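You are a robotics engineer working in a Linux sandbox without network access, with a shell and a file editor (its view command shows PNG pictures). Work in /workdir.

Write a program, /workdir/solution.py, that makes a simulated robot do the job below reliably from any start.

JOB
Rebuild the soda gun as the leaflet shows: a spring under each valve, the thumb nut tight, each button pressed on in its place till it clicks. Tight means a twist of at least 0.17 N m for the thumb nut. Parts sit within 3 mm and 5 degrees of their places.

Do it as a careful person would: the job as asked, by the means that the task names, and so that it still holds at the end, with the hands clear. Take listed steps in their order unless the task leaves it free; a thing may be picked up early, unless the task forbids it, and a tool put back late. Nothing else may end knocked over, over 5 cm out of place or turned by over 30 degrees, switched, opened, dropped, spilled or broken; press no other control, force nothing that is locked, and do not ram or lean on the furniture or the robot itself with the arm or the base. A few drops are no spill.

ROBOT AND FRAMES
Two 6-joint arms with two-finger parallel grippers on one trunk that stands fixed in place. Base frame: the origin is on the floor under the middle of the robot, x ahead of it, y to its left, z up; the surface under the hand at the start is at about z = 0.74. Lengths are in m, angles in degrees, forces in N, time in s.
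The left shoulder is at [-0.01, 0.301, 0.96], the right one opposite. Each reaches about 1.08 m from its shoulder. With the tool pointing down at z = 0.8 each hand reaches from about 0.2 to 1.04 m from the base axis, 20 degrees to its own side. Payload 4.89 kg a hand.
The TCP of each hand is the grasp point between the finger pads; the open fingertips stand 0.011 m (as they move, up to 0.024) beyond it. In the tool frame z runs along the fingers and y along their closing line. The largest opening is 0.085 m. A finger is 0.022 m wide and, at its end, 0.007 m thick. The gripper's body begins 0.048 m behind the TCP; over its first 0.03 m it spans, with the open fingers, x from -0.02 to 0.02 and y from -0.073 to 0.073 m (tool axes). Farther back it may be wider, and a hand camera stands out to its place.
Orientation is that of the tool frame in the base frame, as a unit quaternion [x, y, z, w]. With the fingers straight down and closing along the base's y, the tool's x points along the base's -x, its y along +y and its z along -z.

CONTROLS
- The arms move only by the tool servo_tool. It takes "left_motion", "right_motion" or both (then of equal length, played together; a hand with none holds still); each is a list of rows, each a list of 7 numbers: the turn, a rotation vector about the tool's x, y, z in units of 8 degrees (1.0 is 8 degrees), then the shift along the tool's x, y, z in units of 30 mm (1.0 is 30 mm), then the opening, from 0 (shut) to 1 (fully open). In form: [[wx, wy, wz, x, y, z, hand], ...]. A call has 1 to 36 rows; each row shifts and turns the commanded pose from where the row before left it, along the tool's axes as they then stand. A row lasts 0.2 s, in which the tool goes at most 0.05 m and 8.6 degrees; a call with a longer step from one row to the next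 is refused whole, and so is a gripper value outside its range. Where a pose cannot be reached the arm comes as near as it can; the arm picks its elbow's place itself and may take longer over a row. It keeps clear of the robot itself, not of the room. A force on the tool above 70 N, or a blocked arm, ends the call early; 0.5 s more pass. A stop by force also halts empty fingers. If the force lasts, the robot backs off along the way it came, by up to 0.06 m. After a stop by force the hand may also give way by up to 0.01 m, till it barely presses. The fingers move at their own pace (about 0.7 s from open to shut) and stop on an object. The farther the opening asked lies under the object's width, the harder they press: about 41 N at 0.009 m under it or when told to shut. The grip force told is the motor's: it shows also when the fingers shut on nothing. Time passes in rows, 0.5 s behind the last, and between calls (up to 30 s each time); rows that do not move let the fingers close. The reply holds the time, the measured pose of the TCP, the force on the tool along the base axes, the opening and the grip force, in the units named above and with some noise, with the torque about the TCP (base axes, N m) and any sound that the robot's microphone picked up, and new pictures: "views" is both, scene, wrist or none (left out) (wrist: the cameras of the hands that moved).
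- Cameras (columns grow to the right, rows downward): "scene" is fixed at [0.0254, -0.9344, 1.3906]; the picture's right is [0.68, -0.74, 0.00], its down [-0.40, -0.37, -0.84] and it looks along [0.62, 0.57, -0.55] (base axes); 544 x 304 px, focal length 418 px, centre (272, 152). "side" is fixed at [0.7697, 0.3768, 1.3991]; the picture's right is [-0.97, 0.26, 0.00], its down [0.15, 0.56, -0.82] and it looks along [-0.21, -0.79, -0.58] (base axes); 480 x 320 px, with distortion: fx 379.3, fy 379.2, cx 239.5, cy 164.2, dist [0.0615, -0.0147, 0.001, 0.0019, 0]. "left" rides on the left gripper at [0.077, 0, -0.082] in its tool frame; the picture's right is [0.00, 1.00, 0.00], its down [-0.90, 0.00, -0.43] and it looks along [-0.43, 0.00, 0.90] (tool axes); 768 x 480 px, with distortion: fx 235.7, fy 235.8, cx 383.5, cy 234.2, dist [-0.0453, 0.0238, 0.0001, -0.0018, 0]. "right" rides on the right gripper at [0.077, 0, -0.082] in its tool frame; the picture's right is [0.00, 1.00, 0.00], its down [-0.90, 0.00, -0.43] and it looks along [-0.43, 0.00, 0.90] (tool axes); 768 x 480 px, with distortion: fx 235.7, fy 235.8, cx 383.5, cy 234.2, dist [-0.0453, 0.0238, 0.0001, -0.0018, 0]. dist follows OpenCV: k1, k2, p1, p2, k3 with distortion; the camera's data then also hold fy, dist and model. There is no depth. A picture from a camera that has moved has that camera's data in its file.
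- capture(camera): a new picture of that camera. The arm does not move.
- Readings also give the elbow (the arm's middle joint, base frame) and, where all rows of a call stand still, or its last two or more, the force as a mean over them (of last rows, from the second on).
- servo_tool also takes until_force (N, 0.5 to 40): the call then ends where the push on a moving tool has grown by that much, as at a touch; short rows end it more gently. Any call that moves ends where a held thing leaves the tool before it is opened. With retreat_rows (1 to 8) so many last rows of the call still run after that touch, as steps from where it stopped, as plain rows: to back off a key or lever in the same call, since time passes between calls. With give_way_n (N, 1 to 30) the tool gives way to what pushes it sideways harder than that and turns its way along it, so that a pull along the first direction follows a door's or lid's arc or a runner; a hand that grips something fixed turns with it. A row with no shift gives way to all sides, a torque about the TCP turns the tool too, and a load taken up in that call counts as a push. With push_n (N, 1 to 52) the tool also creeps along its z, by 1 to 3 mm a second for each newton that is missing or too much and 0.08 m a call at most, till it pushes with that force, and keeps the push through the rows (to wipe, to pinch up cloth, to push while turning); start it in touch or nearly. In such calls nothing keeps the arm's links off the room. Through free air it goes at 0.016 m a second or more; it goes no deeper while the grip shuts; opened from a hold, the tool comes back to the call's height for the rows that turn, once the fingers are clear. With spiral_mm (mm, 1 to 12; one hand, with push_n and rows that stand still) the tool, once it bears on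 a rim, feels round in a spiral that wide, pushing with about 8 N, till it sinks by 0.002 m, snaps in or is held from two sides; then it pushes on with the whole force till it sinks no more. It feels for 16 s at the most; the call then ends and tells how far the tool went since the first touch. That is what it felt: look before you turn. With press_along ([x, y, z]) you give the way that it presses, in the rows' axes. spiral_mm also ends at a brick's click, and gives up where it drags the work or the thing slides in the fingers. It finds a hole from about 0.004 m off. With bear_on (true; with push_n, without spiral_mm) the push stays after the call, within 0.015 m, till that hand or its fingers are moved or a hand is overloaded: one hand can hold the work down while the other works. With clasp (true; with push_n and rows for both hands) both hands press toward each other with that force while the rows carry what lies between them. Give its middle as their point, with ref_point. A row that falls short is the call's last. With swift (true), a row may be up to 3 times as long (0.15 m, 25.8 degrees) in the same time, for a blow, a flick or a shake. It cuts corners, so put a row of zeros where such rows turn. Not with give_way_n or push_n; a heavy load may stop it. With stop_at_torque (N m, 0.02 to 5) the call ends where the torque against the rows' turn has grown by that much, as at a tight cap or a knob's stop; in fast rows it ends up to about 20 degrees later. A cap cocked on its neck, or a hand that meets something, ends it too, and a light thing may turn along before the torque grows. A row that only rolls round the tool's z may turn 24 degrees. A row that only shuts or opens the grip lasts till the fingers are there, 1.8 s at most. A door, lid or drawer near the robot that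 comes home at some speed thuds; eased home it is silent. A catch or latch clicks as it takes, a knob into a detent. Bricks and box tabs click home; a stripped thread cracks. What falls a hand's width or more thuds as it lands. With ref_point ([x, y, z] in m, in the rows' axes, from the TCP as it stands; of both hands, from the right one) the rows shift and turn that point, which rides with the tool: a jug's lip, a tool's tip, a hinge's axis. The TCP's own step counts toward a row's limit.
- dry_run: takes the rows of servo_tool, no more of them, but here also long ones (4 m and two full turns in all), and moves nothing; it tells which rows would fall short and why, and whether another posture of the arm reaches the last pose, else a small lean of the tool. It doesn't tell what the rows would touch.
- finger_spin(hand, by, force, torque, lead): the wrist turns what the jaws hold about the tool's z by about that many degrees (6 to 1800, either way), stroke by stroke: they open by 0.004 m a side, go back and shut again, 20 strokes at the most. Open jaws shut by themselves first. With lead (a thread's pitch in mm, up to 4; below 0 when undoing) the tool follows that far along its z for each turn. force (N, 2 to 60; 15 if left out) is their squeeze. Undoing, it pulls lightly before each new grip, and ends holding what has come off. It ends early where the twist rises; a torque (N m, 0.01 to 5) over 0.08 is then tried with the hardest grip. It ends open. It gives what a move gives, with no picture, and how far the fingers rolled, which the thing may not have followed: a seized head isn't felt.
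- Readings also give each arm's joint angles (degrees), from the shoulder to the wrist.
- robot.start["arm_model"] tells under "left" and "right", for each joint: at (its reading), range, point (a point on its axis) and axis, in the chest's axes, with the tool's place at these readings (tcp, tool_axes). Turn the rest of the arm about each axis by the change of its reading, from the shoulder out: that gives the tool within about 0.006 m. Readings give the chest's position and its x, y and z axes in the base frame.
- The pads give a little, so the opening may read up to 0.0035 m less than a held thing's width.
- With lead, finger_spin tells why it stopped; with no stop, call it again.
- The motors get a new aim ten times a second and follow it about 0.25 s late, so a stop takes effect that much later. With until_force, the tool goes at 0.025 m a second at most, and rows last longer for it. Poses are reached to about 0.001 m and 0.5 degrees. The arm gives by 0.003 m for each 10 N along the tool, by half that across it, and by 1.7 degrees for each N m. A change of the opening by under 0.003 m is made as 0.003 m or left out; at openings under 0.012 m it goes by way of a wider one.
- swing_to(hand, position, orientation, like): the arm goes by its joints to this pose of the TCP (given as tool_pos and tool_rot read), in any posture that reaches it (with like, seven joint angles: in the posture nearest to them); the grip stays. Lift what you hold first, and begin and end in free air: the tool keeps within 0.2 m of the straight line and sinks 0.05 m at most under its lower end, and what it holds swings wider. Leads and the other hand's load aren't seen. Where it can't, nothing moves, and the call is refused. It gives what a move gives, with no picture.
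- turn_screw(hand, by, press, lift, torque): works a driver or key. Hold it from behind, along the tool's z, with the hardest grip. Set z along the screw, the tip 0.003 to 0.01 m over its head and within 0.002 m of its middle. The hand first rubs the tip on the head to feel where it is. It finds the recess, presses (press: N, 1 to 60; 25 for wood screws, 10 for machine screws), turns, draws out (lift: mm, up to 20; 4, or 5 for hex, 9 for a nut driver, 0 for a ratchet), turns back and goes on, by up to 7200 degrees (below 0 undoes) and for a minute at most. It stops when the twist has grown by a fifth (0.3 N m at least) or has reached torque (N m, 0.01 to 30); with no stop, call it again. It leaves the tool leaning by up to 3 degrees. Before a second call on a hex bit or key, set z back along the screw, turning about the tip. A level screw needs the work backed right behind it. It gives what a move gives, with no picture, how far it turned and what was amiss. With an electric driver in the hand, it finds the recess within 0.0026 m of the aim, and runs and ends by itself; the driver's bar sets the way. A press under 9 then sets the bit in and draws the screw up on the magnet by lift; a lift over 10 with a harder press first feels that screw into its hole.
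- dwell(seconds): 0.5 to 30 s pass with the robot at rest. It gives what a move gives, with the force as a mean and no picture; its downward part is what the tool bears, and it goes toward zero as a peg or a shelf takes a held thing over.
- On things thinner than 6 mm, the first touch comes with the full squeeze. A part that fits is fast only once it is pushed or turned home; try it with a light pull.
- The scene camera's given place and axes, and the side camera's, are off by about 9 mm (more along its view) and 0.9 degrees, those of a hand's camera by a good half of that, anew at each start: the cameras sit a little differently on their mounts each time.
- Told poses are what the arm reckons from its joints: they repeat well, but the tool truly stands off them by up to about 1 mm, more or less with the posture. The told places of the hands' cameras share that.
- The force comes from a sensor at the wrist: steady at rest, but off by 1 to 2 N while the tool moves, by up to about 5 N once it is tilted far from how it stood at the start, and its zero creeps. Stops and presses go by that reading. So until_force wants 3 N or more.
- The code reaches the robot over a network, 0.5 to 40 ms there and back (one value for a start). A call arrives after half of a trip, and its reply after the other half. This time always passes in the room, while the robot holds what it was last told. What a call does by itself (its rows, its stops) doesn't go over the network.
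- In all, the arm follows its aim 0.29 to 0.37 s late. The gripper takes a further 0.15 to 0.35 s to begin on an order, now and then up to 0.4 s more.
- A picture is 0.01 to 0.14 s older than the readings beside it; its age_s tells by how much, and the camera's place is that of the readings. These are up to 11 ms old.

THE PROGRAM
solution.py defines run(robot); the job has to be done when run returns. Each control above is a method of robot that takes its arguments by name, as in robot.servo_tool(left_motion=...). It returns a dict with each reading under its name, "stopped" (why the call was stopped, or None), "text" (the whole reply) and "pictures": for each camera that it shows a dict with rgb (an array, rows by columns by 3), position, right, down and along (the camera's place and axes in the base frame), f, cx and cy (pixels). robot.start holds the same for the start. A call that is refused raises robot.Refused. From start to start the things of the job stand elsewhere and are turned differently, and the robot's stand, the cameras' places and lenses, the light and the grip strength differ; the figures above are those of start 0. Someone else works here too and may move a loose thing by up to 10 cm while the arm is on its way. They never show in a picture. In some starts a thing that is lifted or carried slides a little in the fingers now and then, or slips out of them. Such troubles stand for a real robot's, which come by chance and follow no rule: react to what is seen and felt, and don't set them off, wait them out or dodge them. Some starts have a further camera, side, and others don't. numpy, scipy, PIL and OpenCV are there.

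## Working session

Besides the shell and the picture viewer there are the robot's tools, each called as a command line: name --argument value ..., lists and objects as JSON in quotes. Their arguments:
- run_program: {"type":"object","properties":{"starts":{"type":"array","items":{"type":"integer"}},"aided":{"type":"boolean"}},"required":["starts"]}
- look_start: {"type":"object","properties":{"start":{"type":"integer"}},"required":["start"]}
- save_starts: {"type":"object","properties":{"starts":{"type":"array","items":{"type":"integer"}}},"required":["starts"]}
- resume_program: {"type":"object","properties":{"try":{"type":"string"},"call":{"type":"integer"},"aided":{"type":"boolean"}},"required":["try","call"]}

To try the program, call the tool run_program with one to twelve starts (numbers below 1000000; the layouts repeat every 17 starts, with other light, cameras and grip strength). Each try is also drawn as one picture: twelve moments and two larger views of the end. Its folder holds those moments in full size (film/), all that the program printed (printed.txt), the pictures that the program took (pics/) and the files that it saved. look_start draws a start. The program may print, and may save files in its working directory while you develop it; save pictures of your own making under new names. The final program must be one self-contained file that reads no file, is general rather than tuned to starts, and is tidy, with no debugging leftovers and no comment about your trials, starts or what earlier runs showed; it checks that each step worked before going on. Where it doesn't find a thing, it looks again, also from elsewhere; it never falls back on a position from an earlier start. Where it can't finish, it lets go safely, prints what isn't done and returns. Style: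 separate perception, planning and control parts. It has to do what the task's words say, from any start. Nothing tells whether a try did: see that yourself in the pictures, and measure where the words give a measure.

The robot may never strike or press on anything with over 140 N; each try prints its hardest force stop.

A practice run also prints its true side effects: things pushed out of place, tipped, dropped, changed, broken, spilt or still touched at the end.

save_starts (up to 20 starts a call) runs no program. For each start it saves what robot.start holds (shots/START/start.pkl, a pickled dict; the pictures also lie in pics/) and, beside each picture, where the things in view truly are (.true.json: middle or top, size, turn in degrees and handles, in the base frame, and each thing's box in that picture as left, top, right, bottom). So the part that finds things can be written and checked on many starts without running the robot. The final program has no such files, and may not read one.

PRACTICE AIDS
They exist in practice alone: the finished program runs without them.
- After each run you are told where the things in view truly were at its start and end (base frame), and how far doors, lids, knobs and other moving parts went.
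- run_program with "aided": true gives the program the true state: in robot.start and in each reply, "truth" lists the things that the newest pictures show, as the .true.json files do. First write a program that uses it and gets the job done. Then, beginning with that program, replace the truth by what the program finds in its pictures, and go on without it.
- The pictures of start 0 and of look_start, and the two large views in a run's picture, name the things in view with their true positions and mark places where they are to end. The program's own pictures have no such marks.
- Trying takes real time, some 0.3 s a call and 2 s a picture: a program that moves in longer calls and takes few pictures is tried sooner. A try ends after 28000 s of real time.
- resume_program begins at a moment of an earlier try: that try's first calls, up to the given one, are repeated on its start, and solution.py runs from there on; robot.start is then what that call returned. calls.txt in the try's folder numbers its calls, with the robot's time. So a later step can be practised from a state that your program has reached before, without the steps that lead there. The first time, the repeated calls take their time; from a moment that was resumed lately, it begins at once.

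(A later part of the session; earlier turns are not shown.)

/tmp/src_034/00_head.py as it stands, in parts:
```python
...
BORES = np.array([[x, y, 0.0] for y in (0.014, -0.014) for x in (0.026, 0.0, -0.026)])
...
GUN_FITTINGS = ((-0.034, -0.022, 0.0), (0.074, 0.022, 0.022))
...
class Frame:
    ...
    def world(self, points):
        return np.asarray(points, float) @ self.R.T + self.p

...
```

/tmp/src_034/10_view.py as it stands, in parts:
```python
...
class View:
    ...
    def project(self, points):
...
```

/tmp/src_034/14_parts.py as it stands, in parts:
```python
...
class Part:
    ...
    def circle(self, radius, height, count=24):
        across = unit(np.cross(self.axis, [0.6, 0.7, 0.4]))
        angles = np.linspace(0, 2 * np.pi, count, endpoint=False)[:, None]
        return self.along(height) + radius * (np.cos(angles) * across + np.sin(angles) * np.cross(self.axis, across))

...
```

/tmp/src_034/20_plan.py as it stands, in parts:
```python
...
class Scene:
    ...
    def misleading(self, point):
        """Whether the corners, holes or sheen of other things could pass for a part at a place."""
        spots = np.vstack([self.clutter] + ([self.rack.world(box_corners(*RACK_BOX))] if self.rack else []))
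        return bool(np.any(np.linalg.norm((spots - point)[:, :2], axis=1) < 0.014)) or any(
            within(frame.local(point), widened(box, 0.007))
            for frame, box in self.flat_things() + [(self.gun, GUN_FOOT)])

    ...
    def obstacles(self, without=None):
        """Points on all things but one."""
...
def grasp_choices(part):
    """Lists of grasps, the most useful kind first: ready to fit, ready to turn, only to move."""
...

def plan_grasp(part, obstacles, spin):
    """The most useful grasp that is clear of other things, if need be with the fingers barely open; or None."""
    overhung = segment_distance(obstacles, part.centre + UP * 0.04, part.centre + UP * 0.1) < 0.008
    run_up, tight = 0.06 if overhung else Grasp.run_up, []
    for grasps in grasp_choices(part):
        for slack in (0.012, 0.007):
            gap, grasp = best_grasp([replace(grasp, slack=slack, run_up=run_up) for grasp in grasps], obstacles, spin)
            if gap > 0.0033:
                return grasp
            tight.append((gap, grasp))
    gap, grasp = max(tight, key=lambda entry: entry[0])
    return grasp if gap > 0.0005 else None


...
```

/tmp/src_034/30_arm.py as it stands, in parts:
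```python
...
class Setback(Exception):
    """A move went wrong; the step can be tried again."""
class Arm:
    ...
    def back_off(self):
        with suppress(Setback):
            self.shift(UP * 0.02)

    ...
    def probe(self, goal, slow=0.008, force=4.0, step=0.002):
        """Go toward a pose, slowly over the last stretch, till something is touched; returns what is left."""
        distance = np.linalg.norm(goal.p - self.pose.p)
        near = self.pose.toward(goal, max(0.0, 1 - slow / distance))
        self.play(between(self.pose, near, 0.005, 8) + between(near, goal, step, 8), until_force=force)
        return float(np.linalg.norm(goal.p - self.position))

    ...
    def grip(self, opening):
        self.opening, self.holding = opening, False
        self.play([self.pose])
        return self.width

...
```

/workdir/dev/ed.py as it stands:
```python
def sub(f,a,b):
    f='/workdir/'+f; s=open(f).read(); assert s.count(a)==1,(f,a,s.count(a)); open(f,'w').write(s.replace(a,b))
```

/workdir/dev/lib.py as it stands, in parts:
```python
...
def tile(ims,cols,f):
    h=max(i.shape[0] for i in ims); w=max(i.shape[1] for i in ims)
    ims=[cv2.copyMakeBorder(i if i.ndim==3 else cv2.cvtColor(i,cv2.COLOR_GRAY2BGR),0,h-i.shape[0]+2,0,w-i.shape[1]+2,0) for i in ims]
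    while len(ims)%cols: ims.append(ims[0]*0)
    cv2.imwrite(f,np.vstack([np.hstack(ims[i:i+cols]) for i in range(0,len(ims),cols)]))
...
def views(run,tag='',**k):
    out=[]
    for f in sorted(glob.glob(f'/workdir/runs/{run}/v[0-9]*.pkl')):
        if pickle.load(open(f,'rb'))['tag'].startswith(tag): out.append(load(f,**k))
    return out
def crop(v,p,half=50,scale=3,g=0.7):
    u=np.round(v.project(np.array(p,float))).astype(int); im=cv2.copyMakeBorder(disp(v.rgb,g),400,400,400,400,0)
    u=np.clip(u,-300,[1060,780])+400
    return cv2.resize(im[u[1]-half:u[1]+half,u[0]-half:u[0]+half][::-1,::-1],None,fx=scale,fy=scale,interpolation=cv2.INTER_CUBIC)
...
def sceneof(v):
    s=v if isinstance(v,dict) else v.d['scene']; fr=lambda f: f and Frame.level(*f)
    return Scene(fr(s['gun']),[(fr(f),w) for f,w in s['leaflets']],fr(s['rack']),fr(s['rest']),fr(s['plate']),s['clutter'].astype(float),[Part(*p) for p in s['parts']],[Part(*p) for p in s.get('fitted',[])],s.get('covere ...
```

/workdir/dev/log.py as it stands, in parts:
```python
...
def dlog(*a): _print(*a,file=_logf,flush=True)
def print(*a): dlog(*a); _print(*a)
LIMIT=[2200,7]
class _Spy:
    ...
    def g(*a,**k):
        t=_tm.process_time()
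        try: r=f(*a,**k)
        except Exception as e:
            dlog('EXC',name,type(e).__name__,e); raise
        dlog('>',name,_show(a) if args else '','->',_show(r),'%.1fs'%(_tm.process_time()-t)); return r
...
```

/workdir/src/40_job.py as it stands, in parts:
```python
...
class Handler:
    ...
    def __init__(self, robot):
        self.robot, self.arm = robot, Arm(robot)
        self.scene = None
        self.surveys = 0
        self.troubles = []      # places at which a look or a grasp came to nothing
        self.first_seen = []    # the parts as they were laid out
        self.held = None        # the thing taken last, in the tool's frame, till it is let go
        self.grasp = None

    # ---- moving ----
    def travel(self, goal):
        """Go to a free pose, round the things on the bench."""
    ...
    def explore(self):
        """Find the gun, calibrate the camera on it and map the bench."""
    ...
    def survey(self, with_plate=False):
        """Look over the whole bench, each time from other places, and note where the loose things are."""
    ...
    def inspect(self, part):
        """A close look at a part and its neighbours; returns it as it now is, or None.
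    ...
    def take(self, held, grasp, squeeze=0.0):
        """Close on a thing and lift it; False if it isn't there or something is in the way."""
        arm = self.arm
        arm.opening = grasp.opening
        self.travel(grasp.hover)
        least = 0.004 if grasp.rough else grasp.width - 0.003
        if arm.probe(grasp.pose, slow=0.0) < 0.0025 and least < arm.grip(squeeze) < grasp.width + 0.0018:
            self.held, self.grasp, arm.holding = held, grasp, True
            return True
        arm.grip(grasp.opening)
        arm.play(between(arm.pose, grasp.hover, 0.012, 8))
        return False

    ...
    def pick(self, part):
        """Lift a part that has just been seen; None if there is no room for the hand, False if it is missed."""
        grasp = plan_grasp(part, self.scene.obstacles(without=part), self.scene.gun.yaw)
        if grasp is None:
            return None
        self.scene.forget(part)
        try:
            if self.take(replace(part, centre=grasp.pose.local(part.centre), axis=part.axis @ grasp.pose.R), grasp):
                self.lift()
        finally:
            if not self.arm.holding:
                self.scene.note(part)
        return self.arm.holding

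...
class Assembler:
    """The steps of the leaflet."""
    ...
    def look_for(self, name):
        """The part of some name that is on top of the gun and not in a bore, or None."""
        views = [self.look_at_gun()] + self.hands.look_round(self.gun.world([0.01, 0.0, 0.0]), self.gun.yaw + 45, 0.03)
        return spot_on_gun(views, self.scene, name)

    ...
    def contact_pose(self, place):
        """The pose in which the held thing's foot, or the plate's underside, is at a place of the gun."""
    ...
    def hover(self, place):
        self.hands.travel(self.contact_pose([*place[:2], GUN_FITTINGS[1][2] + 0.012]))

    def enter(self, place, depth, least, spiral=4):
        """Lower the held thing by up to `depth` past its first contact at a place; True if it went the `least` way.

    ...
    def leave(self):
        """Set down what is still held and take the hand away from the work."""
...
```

View /tmp/ends.png

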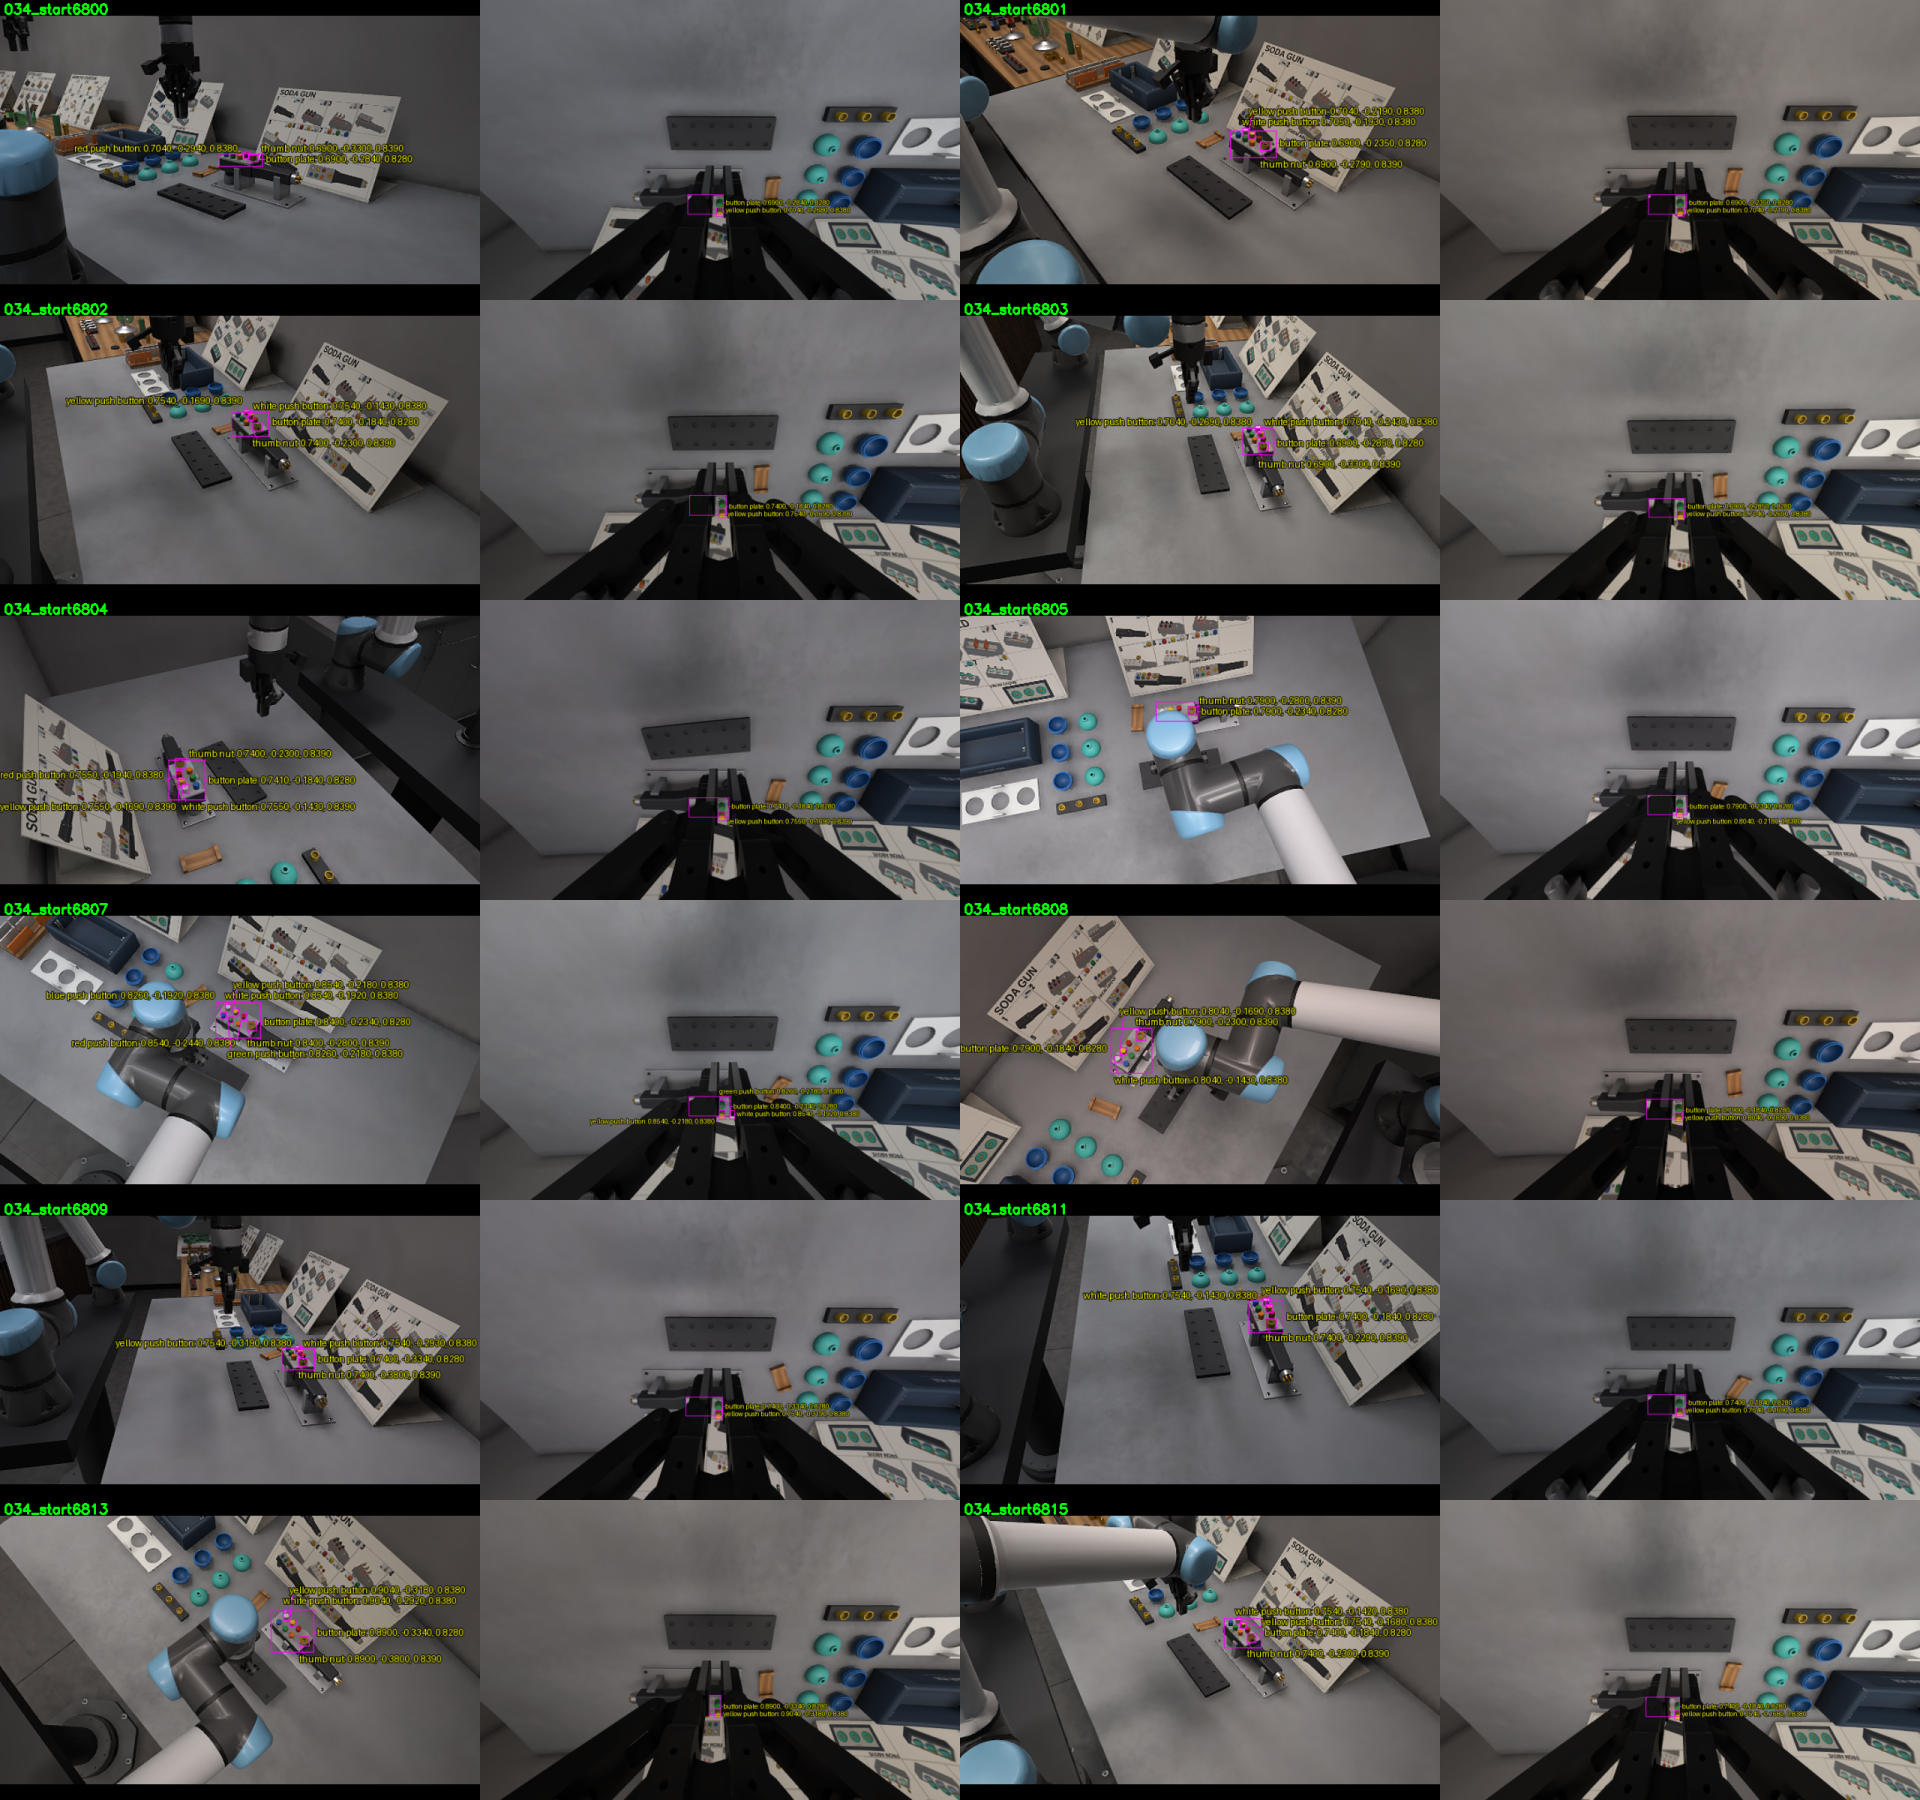

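```bash
cd /workdir; ls runs/034_start6800 | grep -v "^v0" ; ls runs/034_start6800/film | head -30; cat > dev/w12.py <<'E'
exec(open('/workdir/dev/lib.py').read())
ims=[]
for run in('034_start6800','034_start6804'):
    for v in views(run,'check_bores'):
        ims.append(crop(v,sceneof(v).gun.world([0.01,0,0]),90,2))
    v=views(run,'fit_plate')[0]; ims.append(crop(v,sceneof(v).gun.world([0.01,0,0]),90,2))
tile(ims,3,'/tmp/a.png')
E
python3 dev/w12.py; grep -A12 "fit (green\|fit (yellow" runs/034_start6800/log.txt | head -0; grep -n "until_force.: 20\|until_force.: 33" runs/034_start6800/log.txt runs/034_start6804/log.txt | cut -c1-150
```

```text
calls.txt
film
film.png
log.txt
pics
printed.txt
solution.py
00_0s.png
01_41s.png
02_99s.png
03_144s.png
04_193s.png
05_274s.png
06_344s.png
07_491s.png
08_683s.png
09_952s.png
10_1114s.png
11_1260s.png
runs/034_start6800/log.txt:367:  #264 servo19 {'until_force': 20.0} t758.4 p[0.7041, -0.2942, 0.869] F[-0.1, 1.1, 1.7] w0.0000 f24 {'stopped': "stoppe
runs/034_start6800/log.txt:391:  #281 servo19 {'until_force': 20.0} t790.4 p[0.7044, -0.2682, 0.869] F[-0.4, 1.3, 3.0] w0.0000 f23 {'stopped': "stoppe
runs/034_start6800/log.txt:415:  #298 servo19 {'until_force': 20.0} t822.4 p[0.7046, -0.242, 0.8691] F[-0.6, 1.0, 3.2] w0.0000 f24 {'stopped': "stoppe
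runs/034_start6800/log.txt:561:  #419 servo19 {'until_force': 20.0} t1090.8 p[0.6763, -0.2945, 0.869] F[-0.3, 1.5, 1.7] w0.0000 f24 {'stopped': "stopp
runs/034_start6800/log.txt:585:  #436 servo19 {'until_force': 20.0} t1122.4 p[0.6762, -0.268, 0.869] F[-0.6, 1.2, 2.1] w0.0000 f24 {'stopped': "stoppe
runs/034_start6800/log.txt:661:  #495 servo19 {'until_force': 20.0} t1252.4 p[0.6764, -0.2425, 0.8688] F[-0.8, 1.1, 2.8] w0.0000 f24 {'stopped': "stop
runs/034_start6804/log.txt:370:  #267 servo19 {'until_force': 20.0} t749.5 p[0.7541, -0.1945, 0.8697] F[-0.6, -0.4, 2.0] w0.0000 f18 {'stopped': "stop
runs/034_start6804/log.txt:394:  #284 servo19 {'until_force': 20.0} t782.7 p[0.7542, -0.1691, 0.871] F[-0.6, -0.8, 2.7] w0.0000 f18 {'stopped': "stopp
runs/034_start6804/log.txt:450:  #332 servo19 {'until_force': 20.0} t877.7 p[0.7546, -0.1425, 0.871] F[-1.2, -0.7, 3.3] w0.0000 f18 {'stopped': "stopp
runs/034_start6804/log.txt:474:  #349 servo19 {'until_force': 20.0} t910.3 p[0.7257, -0.1948, 0.8709] F[0.0, 0.3, 2.8] w0.0000 f18 {'stopped': "stoppe
runs/034_start6804/log.txt:498:  #366 servo19 {'until_force': 20.0} t944.1 p[0.7258, -0.1686, 0.8709] F[-0.4, 0.1, 2.3] w0.0000 f18 {'stopped': "stopp
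runs/034_start6804/log.txt:522:  #383 servo19 {'until_force': 20.0} t976.5 p[0.7262, -0.1429, 0.8698] F[-0.2, -0.3, 1.9] w0.0000 f18 {'stopped': "stop
```

View /tmp/a.png

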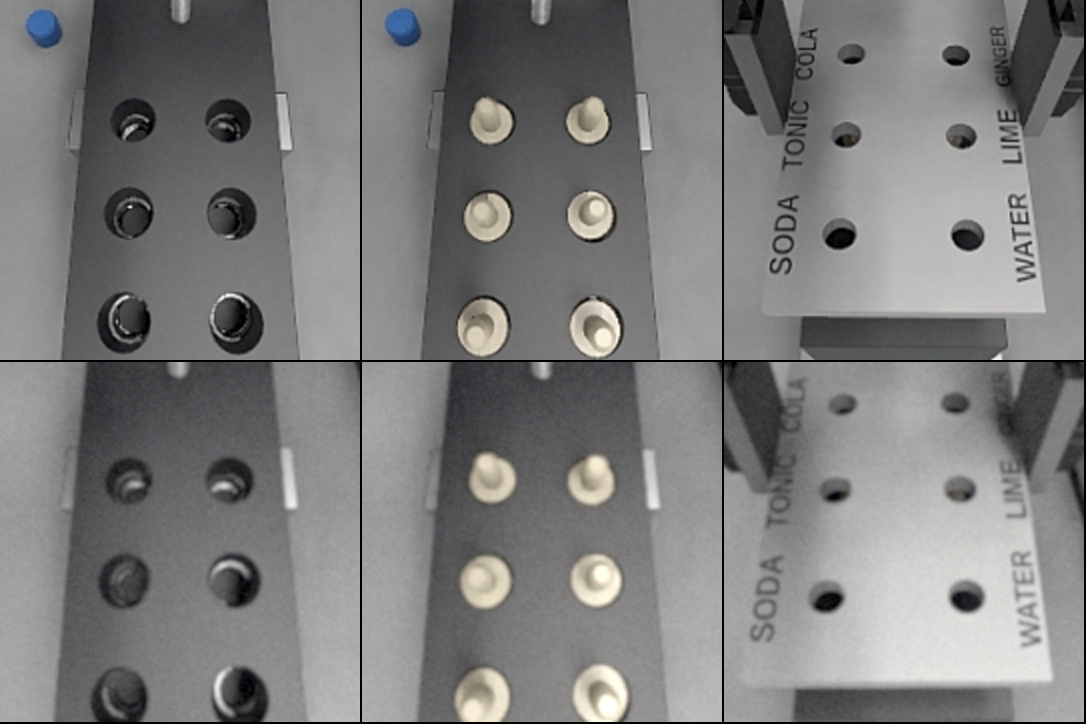

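```bash
cd /workdir; L=runs/034_start6809/log.txt; n=$(grep -n "inspect (., blue" $L | head -1 | cut -d: -f1); sed -n "$n,+24p" $L | cut -c1-260; echo ...; grep -n -B7 "pick (., blue" $L | tail -42 | cut -c1-260; L=runs/034_start6805/log.txt; n=$(grep -n "inspect (., orange" $L | head -1 | cut -d: -f1); sed -n "$n,+24p" $L | cut -c1-260
```

```text
> inspect (., blue[ 0.8308 -0.4012  0.747 ] 0.92) -> blue[ 0.8307 -0.4014  0.747 ] 0.88 1.1s
> plan_grasp  -> Grasp([ 0.8307 -0.4014  0.772 ] s-50 p0 w0.016 turn0) 0.2s
  #342 servo8  t860.3 p[0.8303, -0.4012, 0.8124] F[0.5, 1.0, 0.8] w0.0281 f0 
  #343 servo8 {'until_force': 4.0} t862.5 p[0.8311, -0.4014, 0.7725] F[0.3, 0.6, 0.3] w0.0281 f0 
  #344 servo1  t863.9 p[0.8312, -0.4014, 0.7725] F[0.5, 0.3, 0.9] w0.0155 f24 
  #345 servo4  t865.3 p[0.8305, -0.4014, 0.8123] F[0.9, 0.9, 0.0] w0.0155 f24 
> pick (., blue[ 0.8307 -0.4014  0.747 ] 0.88) -> True 0.3s
  #346 servo15  t869.9 p[0.7254, -0.2932, 0.8916] F[-0.6, 0.9, 0.9] w0.0108 f19 
  #347 servo12 {'until_force': 4.0} t873.0 p[0.7259, -0.2934, 0.8641] F[1.1, 0.8, 1.4] w0.0104 f20 {'stopped': "stopped in row 12 (right hand): the force on the tool changed by as much as was asked; the commanded pose now lies on the row's line, as far along a
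> enter  -> True 0.9s
  #348 servo2  t874.0 p[0.7258, -0.2934, 0.8641] F[1.2, 1.5, 0.5] w0.0209 f0 
  #349 servo3  t875.3 p[0.7249, -0.2931, 0.8999] F[0.9, 1.2, -0.5] w0.0209 f0 
  #350 servo3  t876.5 p[0.725, -0.2931, 0.8936] F[0.7, 1.0, 1.1] w0.0000 f20 
  #351 swing  t877.3 p[0.725, -0.2931, 0.8936] F[0.5, 0.8, 0.8] w0.0000 f19 
  #352 servo1  t878.1 p[0.725, -0.2932, 0.8936] F[0.4, 1.0, 0.8] w0.0000 f19 
  #353 servo11 {'until_force': 4.0} t881.2 p[0.7259, -0.293, 0.8648] F[0.7, 0.5, 2.1] w0.0000 f14 {'stopped': "stopped in row 11 (right hand): the force on the tool changed by as much as was asked; the commanded pose now lies on the row's line, as far along as
> touch  -> 0.0160 0.0s
  #354 servo4  t882.7 p[0.7254, -0.2932, 0.8999] F[1.4, 0.7, -0.6] w0.0000 f19 
> press_button  -> False 0.0s
  #355 servo5  t884.4 p[0.7385, -0.3876, 0.8768] F[1.2, 0.6, 0.5] w0.0583 f0 
  #356 swing  t885.2 p[0.7395, -0.3876, 0.8766] F[0.4, 1.3, 0.3] w0.0583 f0 
  #357 look look_for
  #358 servo9  t887.7 p[0.7133, -0.3548, 0.8935] F[0.1, -0.6, 0.8] w0.0583 f0 
  #359 look look_for
  #360 servo14  t891.3 p[0.765, -0.3554, 0.8941] F[-0.7, 0.4, -0.6] w0.0583 f0 
...
558-> plan_grasp  -> Grasp([ 0.6582 -0.0203  0.7678] s-10 p15 w0.019 turn0) 4.8s
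559-  #412 servo22  t1016.1 p[0.6649, -0.0219, 0.806] F[0.6, 1.4, 1.7] w0.0320 f0 
560-  #413 servo8 {'until_force': 4.0} t1018.1 p[0.6606, -0.0209, 0.7815] F[1.4, 1.2, 1.0] w0.0320 f0 {'stopped': "stopped in row 7 (right hand): the force on the tool changed by as much as was asked; the commanded pose now lies on the row's line, as far along
561-  #414 servo2  t1019.1 p[0.6608, -0.0209, 0.7818] F[1.4, 1.3, 1.3] w0.0320 f0 
562-  #415 servo3  t1020.3 p[0.6651, -0.0217, 0.8071] F[1.4, 1.2, 0.8] w0.0320 f0 
563:> pick (., blue[ 0.6601 -0.0206  0.748 ] axis[0.59 0.81 0.  ] 0.72) -> False 4.9s
--
574-  #426 look inspect blue 0.6601 -0.0206 0.7480
575-> inspect (., blue[ 0.6601 -0.0206  0.748 ] axis[0.59 0.81 0.  ] 0.72) -> blue[ 0.6601 -0.0206  0.748 ] axis[0.59 0.81 0.  ] 0.73 3.1s
576-> plan_grasp  -> Grasp([ 0.6582 -0.0203  0.7678] s-10 p15 w0.019 turn0) 4.7s
577-  #427 servo22  t1051.5 p[0.6649, -0.0218, 0.8069] F[1.0, 0.9, 1.2] w0.0320 f0 
578-  #428 servo8 {'until_force': 4.0} t1053.5 p[0.6612, -0.0207, 0.7805] F[1.1, 0.0, 1.4] w0.0320 f0 {'stopped': "stopped in row 7 (right hand): the force on the tool changed by as much as was asked; the commanded pose now lies on the row's line, as far along
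579-  #429 servo2  t1054.5 p[0.6609, -0.0207, 0.7815] F[1.6, 0.0, 1.0] w0.0320 f0 
580-  #430 servo3  t1055.8 p[0.6647, -0.0218, 0.8076] F[1.5, 1.3, 0.4] w0.0320 f0 
581:> pick (., blue[ 0.6601 -0.0206  0.748 ] axis[0.59 0.81 0.  ] 0.73) -> False 4.8s
--
644-  #491 look inspect blue 0.6606 -0.0206 0.7480
645-> inspect (., blue[ 0.6606 -0.0206  0.748 ] axis[0.54 0.84 0.  ] 0.75) -> blue[ 0.66   -0.0206  0.748 ] axis[0.59 0.81 0.  ] 0.72 3.1s
646-> plan_grasp  -> Grasp([ 0.66   -0.0206  0.7656] s-36 p0 w0.014 turn0) 0.2s
647-  #492 servo31  t1176.3 p[0.6605, -0.0212, 0.8049] F[1.3, 1.7, 0.8] w0.0252 f0 
648-  #493 servo8 {'until_force': 4.0} t1178.5 p[0.6603, -0.0208, 0.7641] F[0.9, 1.1, 1.3] w0.0252 f0 
649-  #494 servo1  t1179.7 p[0.6603, -0.0208, 0.7641] F[0.6, 1.2, 1.0] w0.0140 f24 
650-  #495 servo4  t1181.2 p[0.6603, -0.0211, 0.8044] F[0.9, 2.0, -0.1] w0.0140 f24 
651:> pick (., blue[ 0.66   -0.0206  0.748 ] axis[0.59 0.81 0.  ] 0.72) -> True 0.4s
--
667-  #510 look inspect blue 0.5994 -0.5393 0.7480
668-> inspect (., blue[ 0.5994 -0.5393  0.748 ] axis[0.09 1.   0.  ] 0.72) -> blue[ 0.5983 -0.54    0.748 ] axis[0.07 1.   0.  ] 0.71 2.7s
669-> plan_grasp  -> Grasp([ 0.5994 -0.5242  0.767 ] s-94 p-40 w0.016 turn90) 0.0s
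670-  #511 servo20  t1220.1 p[0.6007, -0.5057, 0.8011] F[-2.2, -1.4, 3.5] w0.0263 f0 
671-  #512 servo8 {'until_force': 4.0} t1222.3 p[0.5989, -0.5236, 0.7675] F[-2.2, -0.6, 3.0] w0.0263 f0 
672-  #513 servo1  t1223.5 p[0.5989, -0.5237, 0.7673] F[-2.2, -0.6, 2.9] w0.0155 f24 
673-  #514 servo4  t1224.9 p[0.6005, -0.5054, 0.8011] F[-2.7, -1.9, 2.3] w0.0155 f20 
674:> pick (., blue[ 0.5983 -0.54    0.748 ] axis[0.07 1.   0.  ] 0.71) -> True 0.2s
--
690-  #529 look inspect blue 0.5994 -0.5393 0.7470
691-> inspect (., blue[ 0.5994 -0.5393  0.747 ] 0.71) -> blue[ 0.5988 -0.5394  0.747 ] 0.82 2.4s
692-> plan_grasp  -> Grasp([ 0.5988 -0.5394  0.772 ] s-90 p0 w0.016 turn0) 0.0s
693-  #530 servo26  t1259.7 p[0.5987, -0.5391, 0.812] F[1.4, 1.9, 0.0] w0.0281 f0 
694-  #531 servo8 {'until_force': 4.0} t1261.9 p[0.5989, -0.5392, 0.7719] F[1.0, 1.4, 0.9] w0.0281 f0 
695-  #532 servo1  t1263.3 p[0.5988, -0.5392, 0.772] F[0.8, 1.5, 1.3] w0.0155 f24 
696-  #533 servo4  t1264.7 p[0.5988, -0.5392, 0.8125] F[1.5, 1.1, -0.6] w0.0155 f24 
697:> pick (., blue[ 0.5988 -0.5394  0.747 ] 0.82) -> True 0.1s
> inspect (., orange[ 0.5757 -0.5891  0.747 ] 0.90) -> orange[ 0.5753 -0.5898  0.747 ] 0.89 1.0s
> plan_grasp  -> Grasp([ 0.5753 -0.5898  0.772 ] s-90 p0 w0.016 turn0) 0.0s
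  #258 servo4  t702.2 p[0.575, -0.5897, 0.812] F[-0.2, -1.0, -0.4] w0.0281 f0 
  #259 servo8 {'until_force': 4.0} t704.5 p[0.5756, -0.59, 0.7721] F[-0.3, -0.5, -0.9] w0.0281 f0 
  #260 servo1  t705.8 p[0.5756, -0.59, 0.7719] F[-0.6, -0.6, -0.6] w0.0160 f30 
  #261 servo4  t707.2 p[0.5752, -0.5897, 0.8118] F[-0.6, -0.3, -1.0] w0.0160 f30 
> pick (., orange[ 0.5753 -0.5898  0.747 ] 0.89) -> True 0.1s
  #262 servo15  t711.0 p[0.776, -0.2444, 0.8909] F[-0.5, -0.9, -0.9] w0.0133 f24 
  #263 servo12 {'until_force': 4.0} t714.3 p[0.7761, -0.2445, 0.8641] F[-0.4, -0.5, 0.4] w0.0133 f24 {'stopped': "stopped in row 12 (right hand): the force on the tool changed by as much as was asked; the commanded pose now lies on the row's line, as far along
> enter  -> True 0.1s
  #264 servo2  t716.0 p[0.7764, -0.2445, 0.8642] F[0.1, -0.7, -0.2] w0.0213 f0 
  #265 servo3  t717.2 p[0.7763, -0.2445, 0.8999] F[-0.2, -0.4, -1.3] w0.0213 f0 
  #266 servo3  t718.5 p[0.7759, -0.2455, 0.8929] F[-0.7, -0.5, 0.0] w0.0000 f22 
  #267 swing  t719.4 p[0.7761, -0.2443, 0.894] F[-0.9, -0.7, -0.5] w0.0000 f22 
  #268 servo1  t720.2 p[0.7761, -0.2445, 0.8938] F[-0.8, -0.5, -0.7] w0.0000 f22 
  #269 servo11 {'until_force': 4.0} t723.1 p[0.7765, -0.245, 0.8677] F[-0.3, 0.2, 0.4] w0.0000 f21 {'stopped': "stopped in row 11 (right hand): the force on the tool changed by as much as was asked; the commanded pose now lies on the row's line, as far along a
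> touch  -> 0.0189 0.0s
  #270 servo19 {'until_force': 20.0} t727.0 p[0.7769, -0.2441, 0.865] F[-0.3, -0.1, 3.4] w0.0000 f20 {'stopped': "stopped in row 17 (right hand): the force on the tool changed by as much as was asked; the commanded pose now lies on the row's line, as far along
  #271 servo4  t728.4 p[0.7765, -0.2452, 0.8992] F[-0.2, -0.8, -1.5] w0.0000 f21 
> press_button  -> True 0.1s
  #272 servo5  t730.2 p[0.789, -0.2881, 0.8764] F[-0.3, 0.1, 0.1] w0.0576 f0 
  #273 swing  t731.0 p[0.7902, -0.2871, 0.8767] F[-0.7, 0.0, -0.4] w0.0580 f0 
  #274 look look_for
  #275 servo9  t733.6 p[0.7638, -0.2549, 0.8942] F[0.0, -0.2, -1.1] w0.0580 f0 
  #276 look look_for
```

```bash
cd /workdir; cat > dev/w13.py <<'E'
exec(open('/workdir/dev/lib.py').read())
run='034_start6809'
vs=views(run,'inspect blue 0.66'); P=np.array([0.6601,-0.0206,0.748])
ims=[]
for w in (vs[:5],vs[-5:]):
  for v in w[:4]:
    sc=sceneof(v); im=v.rgb.copy()
    for q in sc.clutter:
        if np.linalg.norm(q-P)<0.07:
            u=np.round(v.project(q)).astype(int); h=q[2]-0.74
            cv2.circle(im,tuple(map(int,u)),0,(255,0,0) if h>0.04 else (255,255,0) if h>0.02 else (0,255,0),-1)
    v.rgb=im; ims.append(crop(v,P,100,2))
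tile(ims,4,'/tmp/a.png')
E
python3 dev/w13.py
cat > dev/w14.py <<'E'
import re,glob
for f in sorted(glob.glob('/workdir/runs/0[23]*/log.txt')):
    if int(f.split('/')[3][:3])<22: continue
    w=None; w0=None; name=None; L=open(f).read().split('\n'); last=None
    for k,l in enumerate(L):
        m=re.match(r'\s+#(\d+) (\w+).* w([0-9.]+) f',l)
        if m: prev=w; w=float(m[3]); n=m[1]
        if l.startswith('> pick') and 'True' in l: w0=prev; name=re.search(r', (\w+)\[',l)[1]; ws=[w]
        elif l.startswith('> fetch_plate') and 'True' in l: w0=prev; name='plate'; ws=[w]
        elif m and w0: ws.append(w)
        if l.startswith(('> put_away','EXC')): w0=None
        if l.startswith('> enter') and w0:
            d=w0-min(ws)
            if d>0.0005 or 'False' in l: print(f.split('/')[3],n,name,w0,ws,l[:18],[x[:40] for x in L[k:k+60] if x.startswith('> fit')][:1])
            w0=None
E
python3 dev/w14.py | cut -c1-200
```

```text
022_start3408 263 nut 0.0245 [0.0245, 0.0245, 0.0245, 0.0232] > enter  -> True 0 ['> fit (., nut, None) -> True 34.2s']
023_start3402 119 spring 0.012 [0.012, 0.0115, 0.0115] > enter  -> True 0 ['> fit (., spring, 4) -> True 0.8s']
023_start3404 68 spring 0.012 [0.012, 0.0115, 0.0115] > enter  -> True 0 ['> fit (., spring, 2) -> True 1.6s']
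023_start3409 59 spring 0.0122 [0.0122, 0.0122, 0.0122, 0.0115] > enter  -> True 0 ['> fit (., spring, 1) -> True 3.3s']
025_start3411 48 spring 0.0121 [0.0115, 0.0115, 0.0115] > enter  -> True 0 ['> fit (., spring, 0) -> True 1.0s']
025_start3411 267 white 0.016 [0.016, 0.0137, 0.0137] > enter  -> True 0 ['> fit (., white, 2) -> True 2.3s']
028_start5102 99 spring 0.0121 [0.0121, 0.0121, 0.0121, 0.0121, 0.0115] > enter  -> True 0 ['> fit (., spring, 2) -> True 2.0s']
028_start5102 336 green 0.016 [0.016, 0.016, 0.016, 0.016] > enter  -> False  ['> fit (., green, 4) -> False 4.3s']
031_start5102 101 spring 0.0121 [0.0121, 0.0121, 0.0121, 0.0115] > enter  -> True 0 ['> fit (., spring, 2) -> True 2.3s']
031_start5106 115 spring 0.012 [0.012, 0.0115, 0.0115] > enter  -> True 0 ['> fit (., spring, 4) -> True 2.1s']
031_start5112 216 nut 0.0244 [0.0244, 0.024, 0.0236] > enter  -> True 0 ['> fit (., nut, None) -> True 2.0s']
034_start6800 446 blue 0.016 [0.016, 0.016, 0.016] > enter  -> False  ['> fit (., blue, 5) -> False 2.8s']
034_start6805 263 orange 0.016 [0.016, 0.0133, 0.0133] > enter  -> True 0 ['> fit (., orange, 3) -> False 28.7s']
034_start6807 294 nut 0.0241 [0.0241, 0.0233, 0.0233] > enter  -> True 0 ['> fit (., nut, None) -> True 2.1s']
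034_start6809 347 blue 0.0155 [0.0155, 0.0108, 0.0104] > enter  -> True 0 ['> fit (., blue, 5) -> False 31.8s']
```

View /tmp/a.png

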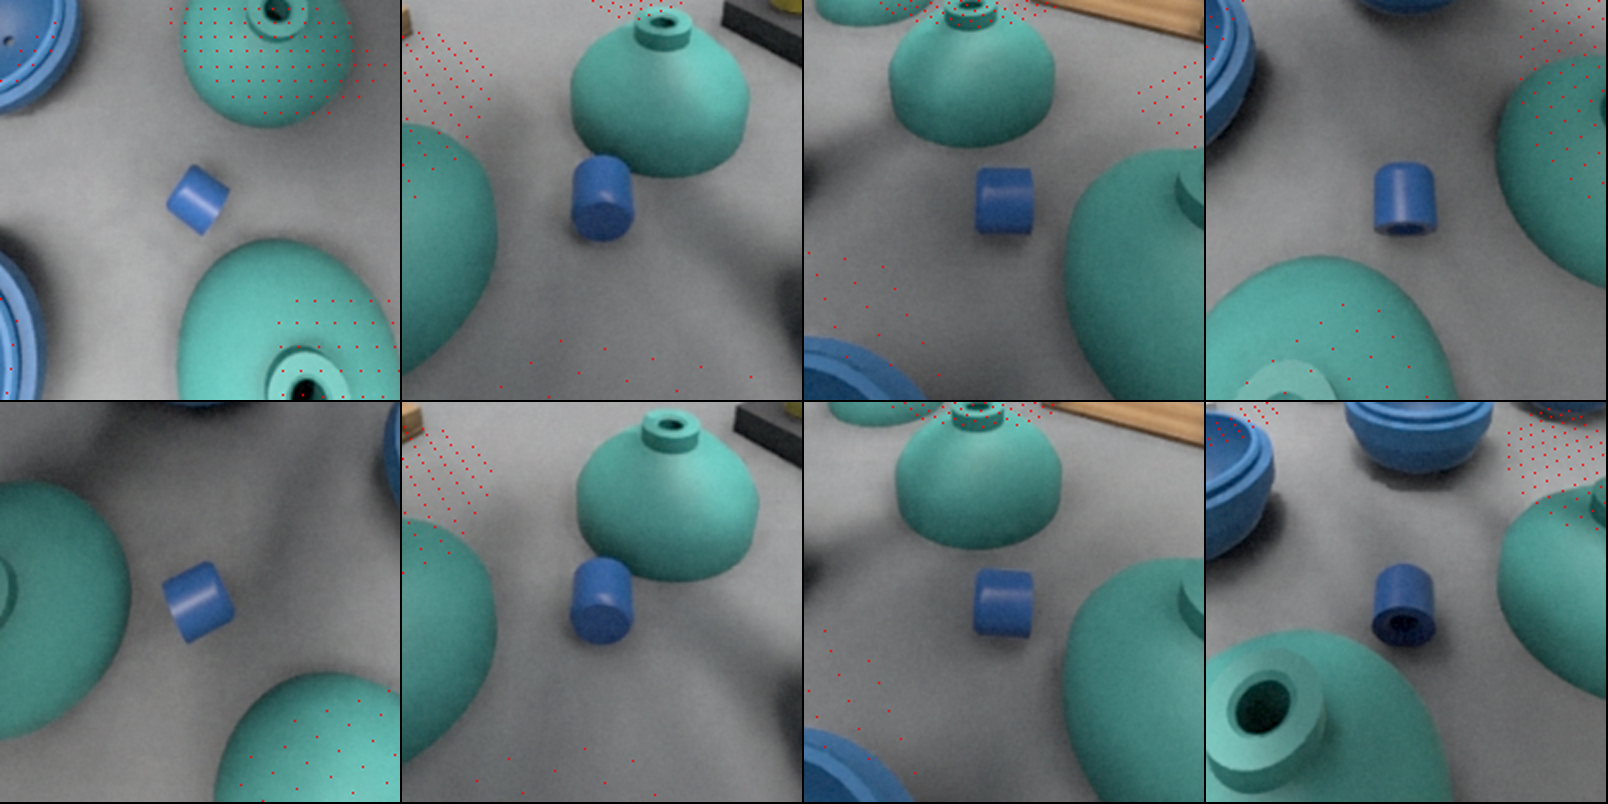

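```bash
cd /workdir; cat > /tmp/e.py <<'E'
exec(open('/workdir/dev/ed.py').read())
f='src/20_plan.py'
sub(f,'''def plan_grasp(part, obstacles, spin):
    """The most useful grasp that is clear of other things, if need be with the fingers barely open; or None."""
''','''def alike(pose, other):
    """Whether two poses put the fingers in about the same places."""
    return (np.linalg.norm(pose.p - other.p) < 0.008 and abs(pose.R[:, 1] @ other.R[:, 1]) > 0.96
            and pose.R[:, 2] @ other.R[:, 2] > 0.96)


def plan_grasp(part, obstacles, spin, blocked=()):
    """The most useful grasp that is clear of other things, if need be with the fingers barely open; or None.

    Poses like the `blocked` ones are left out.
    """
''')
sub(f,'''    for grasps in grasp_choices(part):
        for slack in (0.012, 0.007):
''','''    for choices in grasp_choices(part):
        grasps = [grasp for grasp in choices if not any(alike(grasp.pose, pose) for pose in blocked)]
        for slack in (0.012, 0.007):
''')
f='src/40_job.py'
sub(f,'''        self.first_seen = [] ''','''        self.blocked = []       # grasps on the way to which the fingers met something
        self.first_seen = [] ''')
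sub(f,'''        self.grasp = None

''','''        self.grasp = None
        self.first_width = 0.0  # of the grip on it

''')
sub(f,'''        if arm.probe(grasp.pose, slow=0.0) < 0.0025 and least < arm.grip(squeeze) < grasp.width + 0.0018:
            self.held, self.grasp, arm.holding = held, grasp, True
            return True
''','''        if arm.probe(grasp.pose, slow=0.0) > 0.0025:
            self.blocked.append(grasp.pose)
        elif least < arm.grip(squeeze) < grasp.width + 0.0018:
            self.held, self.grasp, self.first_width, arm.holding = held, grasp, arm.width, True
            return True
''')
sub(f,'''self.scene.obstacles(without=part), self.scene.gun.yaw)''','''self.scene.obstacles(without=part), self.scene.gun.yaw, self.blocked)''')
sub(f,'''        self.hands.travel(self.contact_pose([*place[:2], GUN_FITTINGS[1][2] + 0.012]))
''','''        self.hands.travel(self.contact_pose([*place[:2], GUN_FITTINGS[1][2] + 0.012]))
        if self.arm.width < self.hands.first_width - 0.0018:
            raise Setback("the held thing has slid to the edge of the pads")
''')
E
python3 /tmp/e.py
cat > dev/x9.py <<'E'
def _run(robot):
    global MOST_SURVEYS
    MOST_SURVEYS=99; LIMIT[:]=[1750,12]
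    rng=np.random.default_rng(int(np.asarray(robot.start['pictures']['right']['rgb']).sum()))
    A=Assembler(robot); H=A.hands; arm=A.arm; H.explore(); sc=H.scene; g=sc.gun
    first=[p for p in sc.parts if p.doubt<0.3 and not sc.misleading(p.centre) and p.name in('spring','spool','nut','white','yellow')]
    real=robot.r; drop=[0]
    class R:
        start=real.start; Refused=real.Refused
        def __getattr__(s,n): return getattr(real,n)
        def servo_tool(s,**kw):
            rows=kw['right_motion']
            if drop[0] and len(rows)>4:
                k=int(rng.integers(0,len(rows)-3))
                for r in rows[k:]: r[6]=drop[0]/0.085
                arm.opening=drop[0]; arm.holding=False; drop[0]=0; dlog('DROPROW',k,len(rows))
            return real.servo_tool(**kw)
    robot.r=R()
    for part in first:
        try:
            p=H.inspect(part)
            if not p or not p.upright: continue
            gr=plan_grasp(p,sc.obstacles(without=p),g.yaw)
            if not gr or gr.pose.pitch or not H.pick(p): continue
            drop[0]=H.grasp.width+0.012; dlog('DROP',p.name,p.centre)
            A.hover(BORES[rng.integers(6)])
        except Setback: arm.back_off()
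        H.held=None; arm.holding=False
    H.surveys=1
    for _ in range(3): H.survey()
    A.look_for('spring')
    A.leave()
E
dev/mk.sh dev/x9.py
```

```text
(no output)
```

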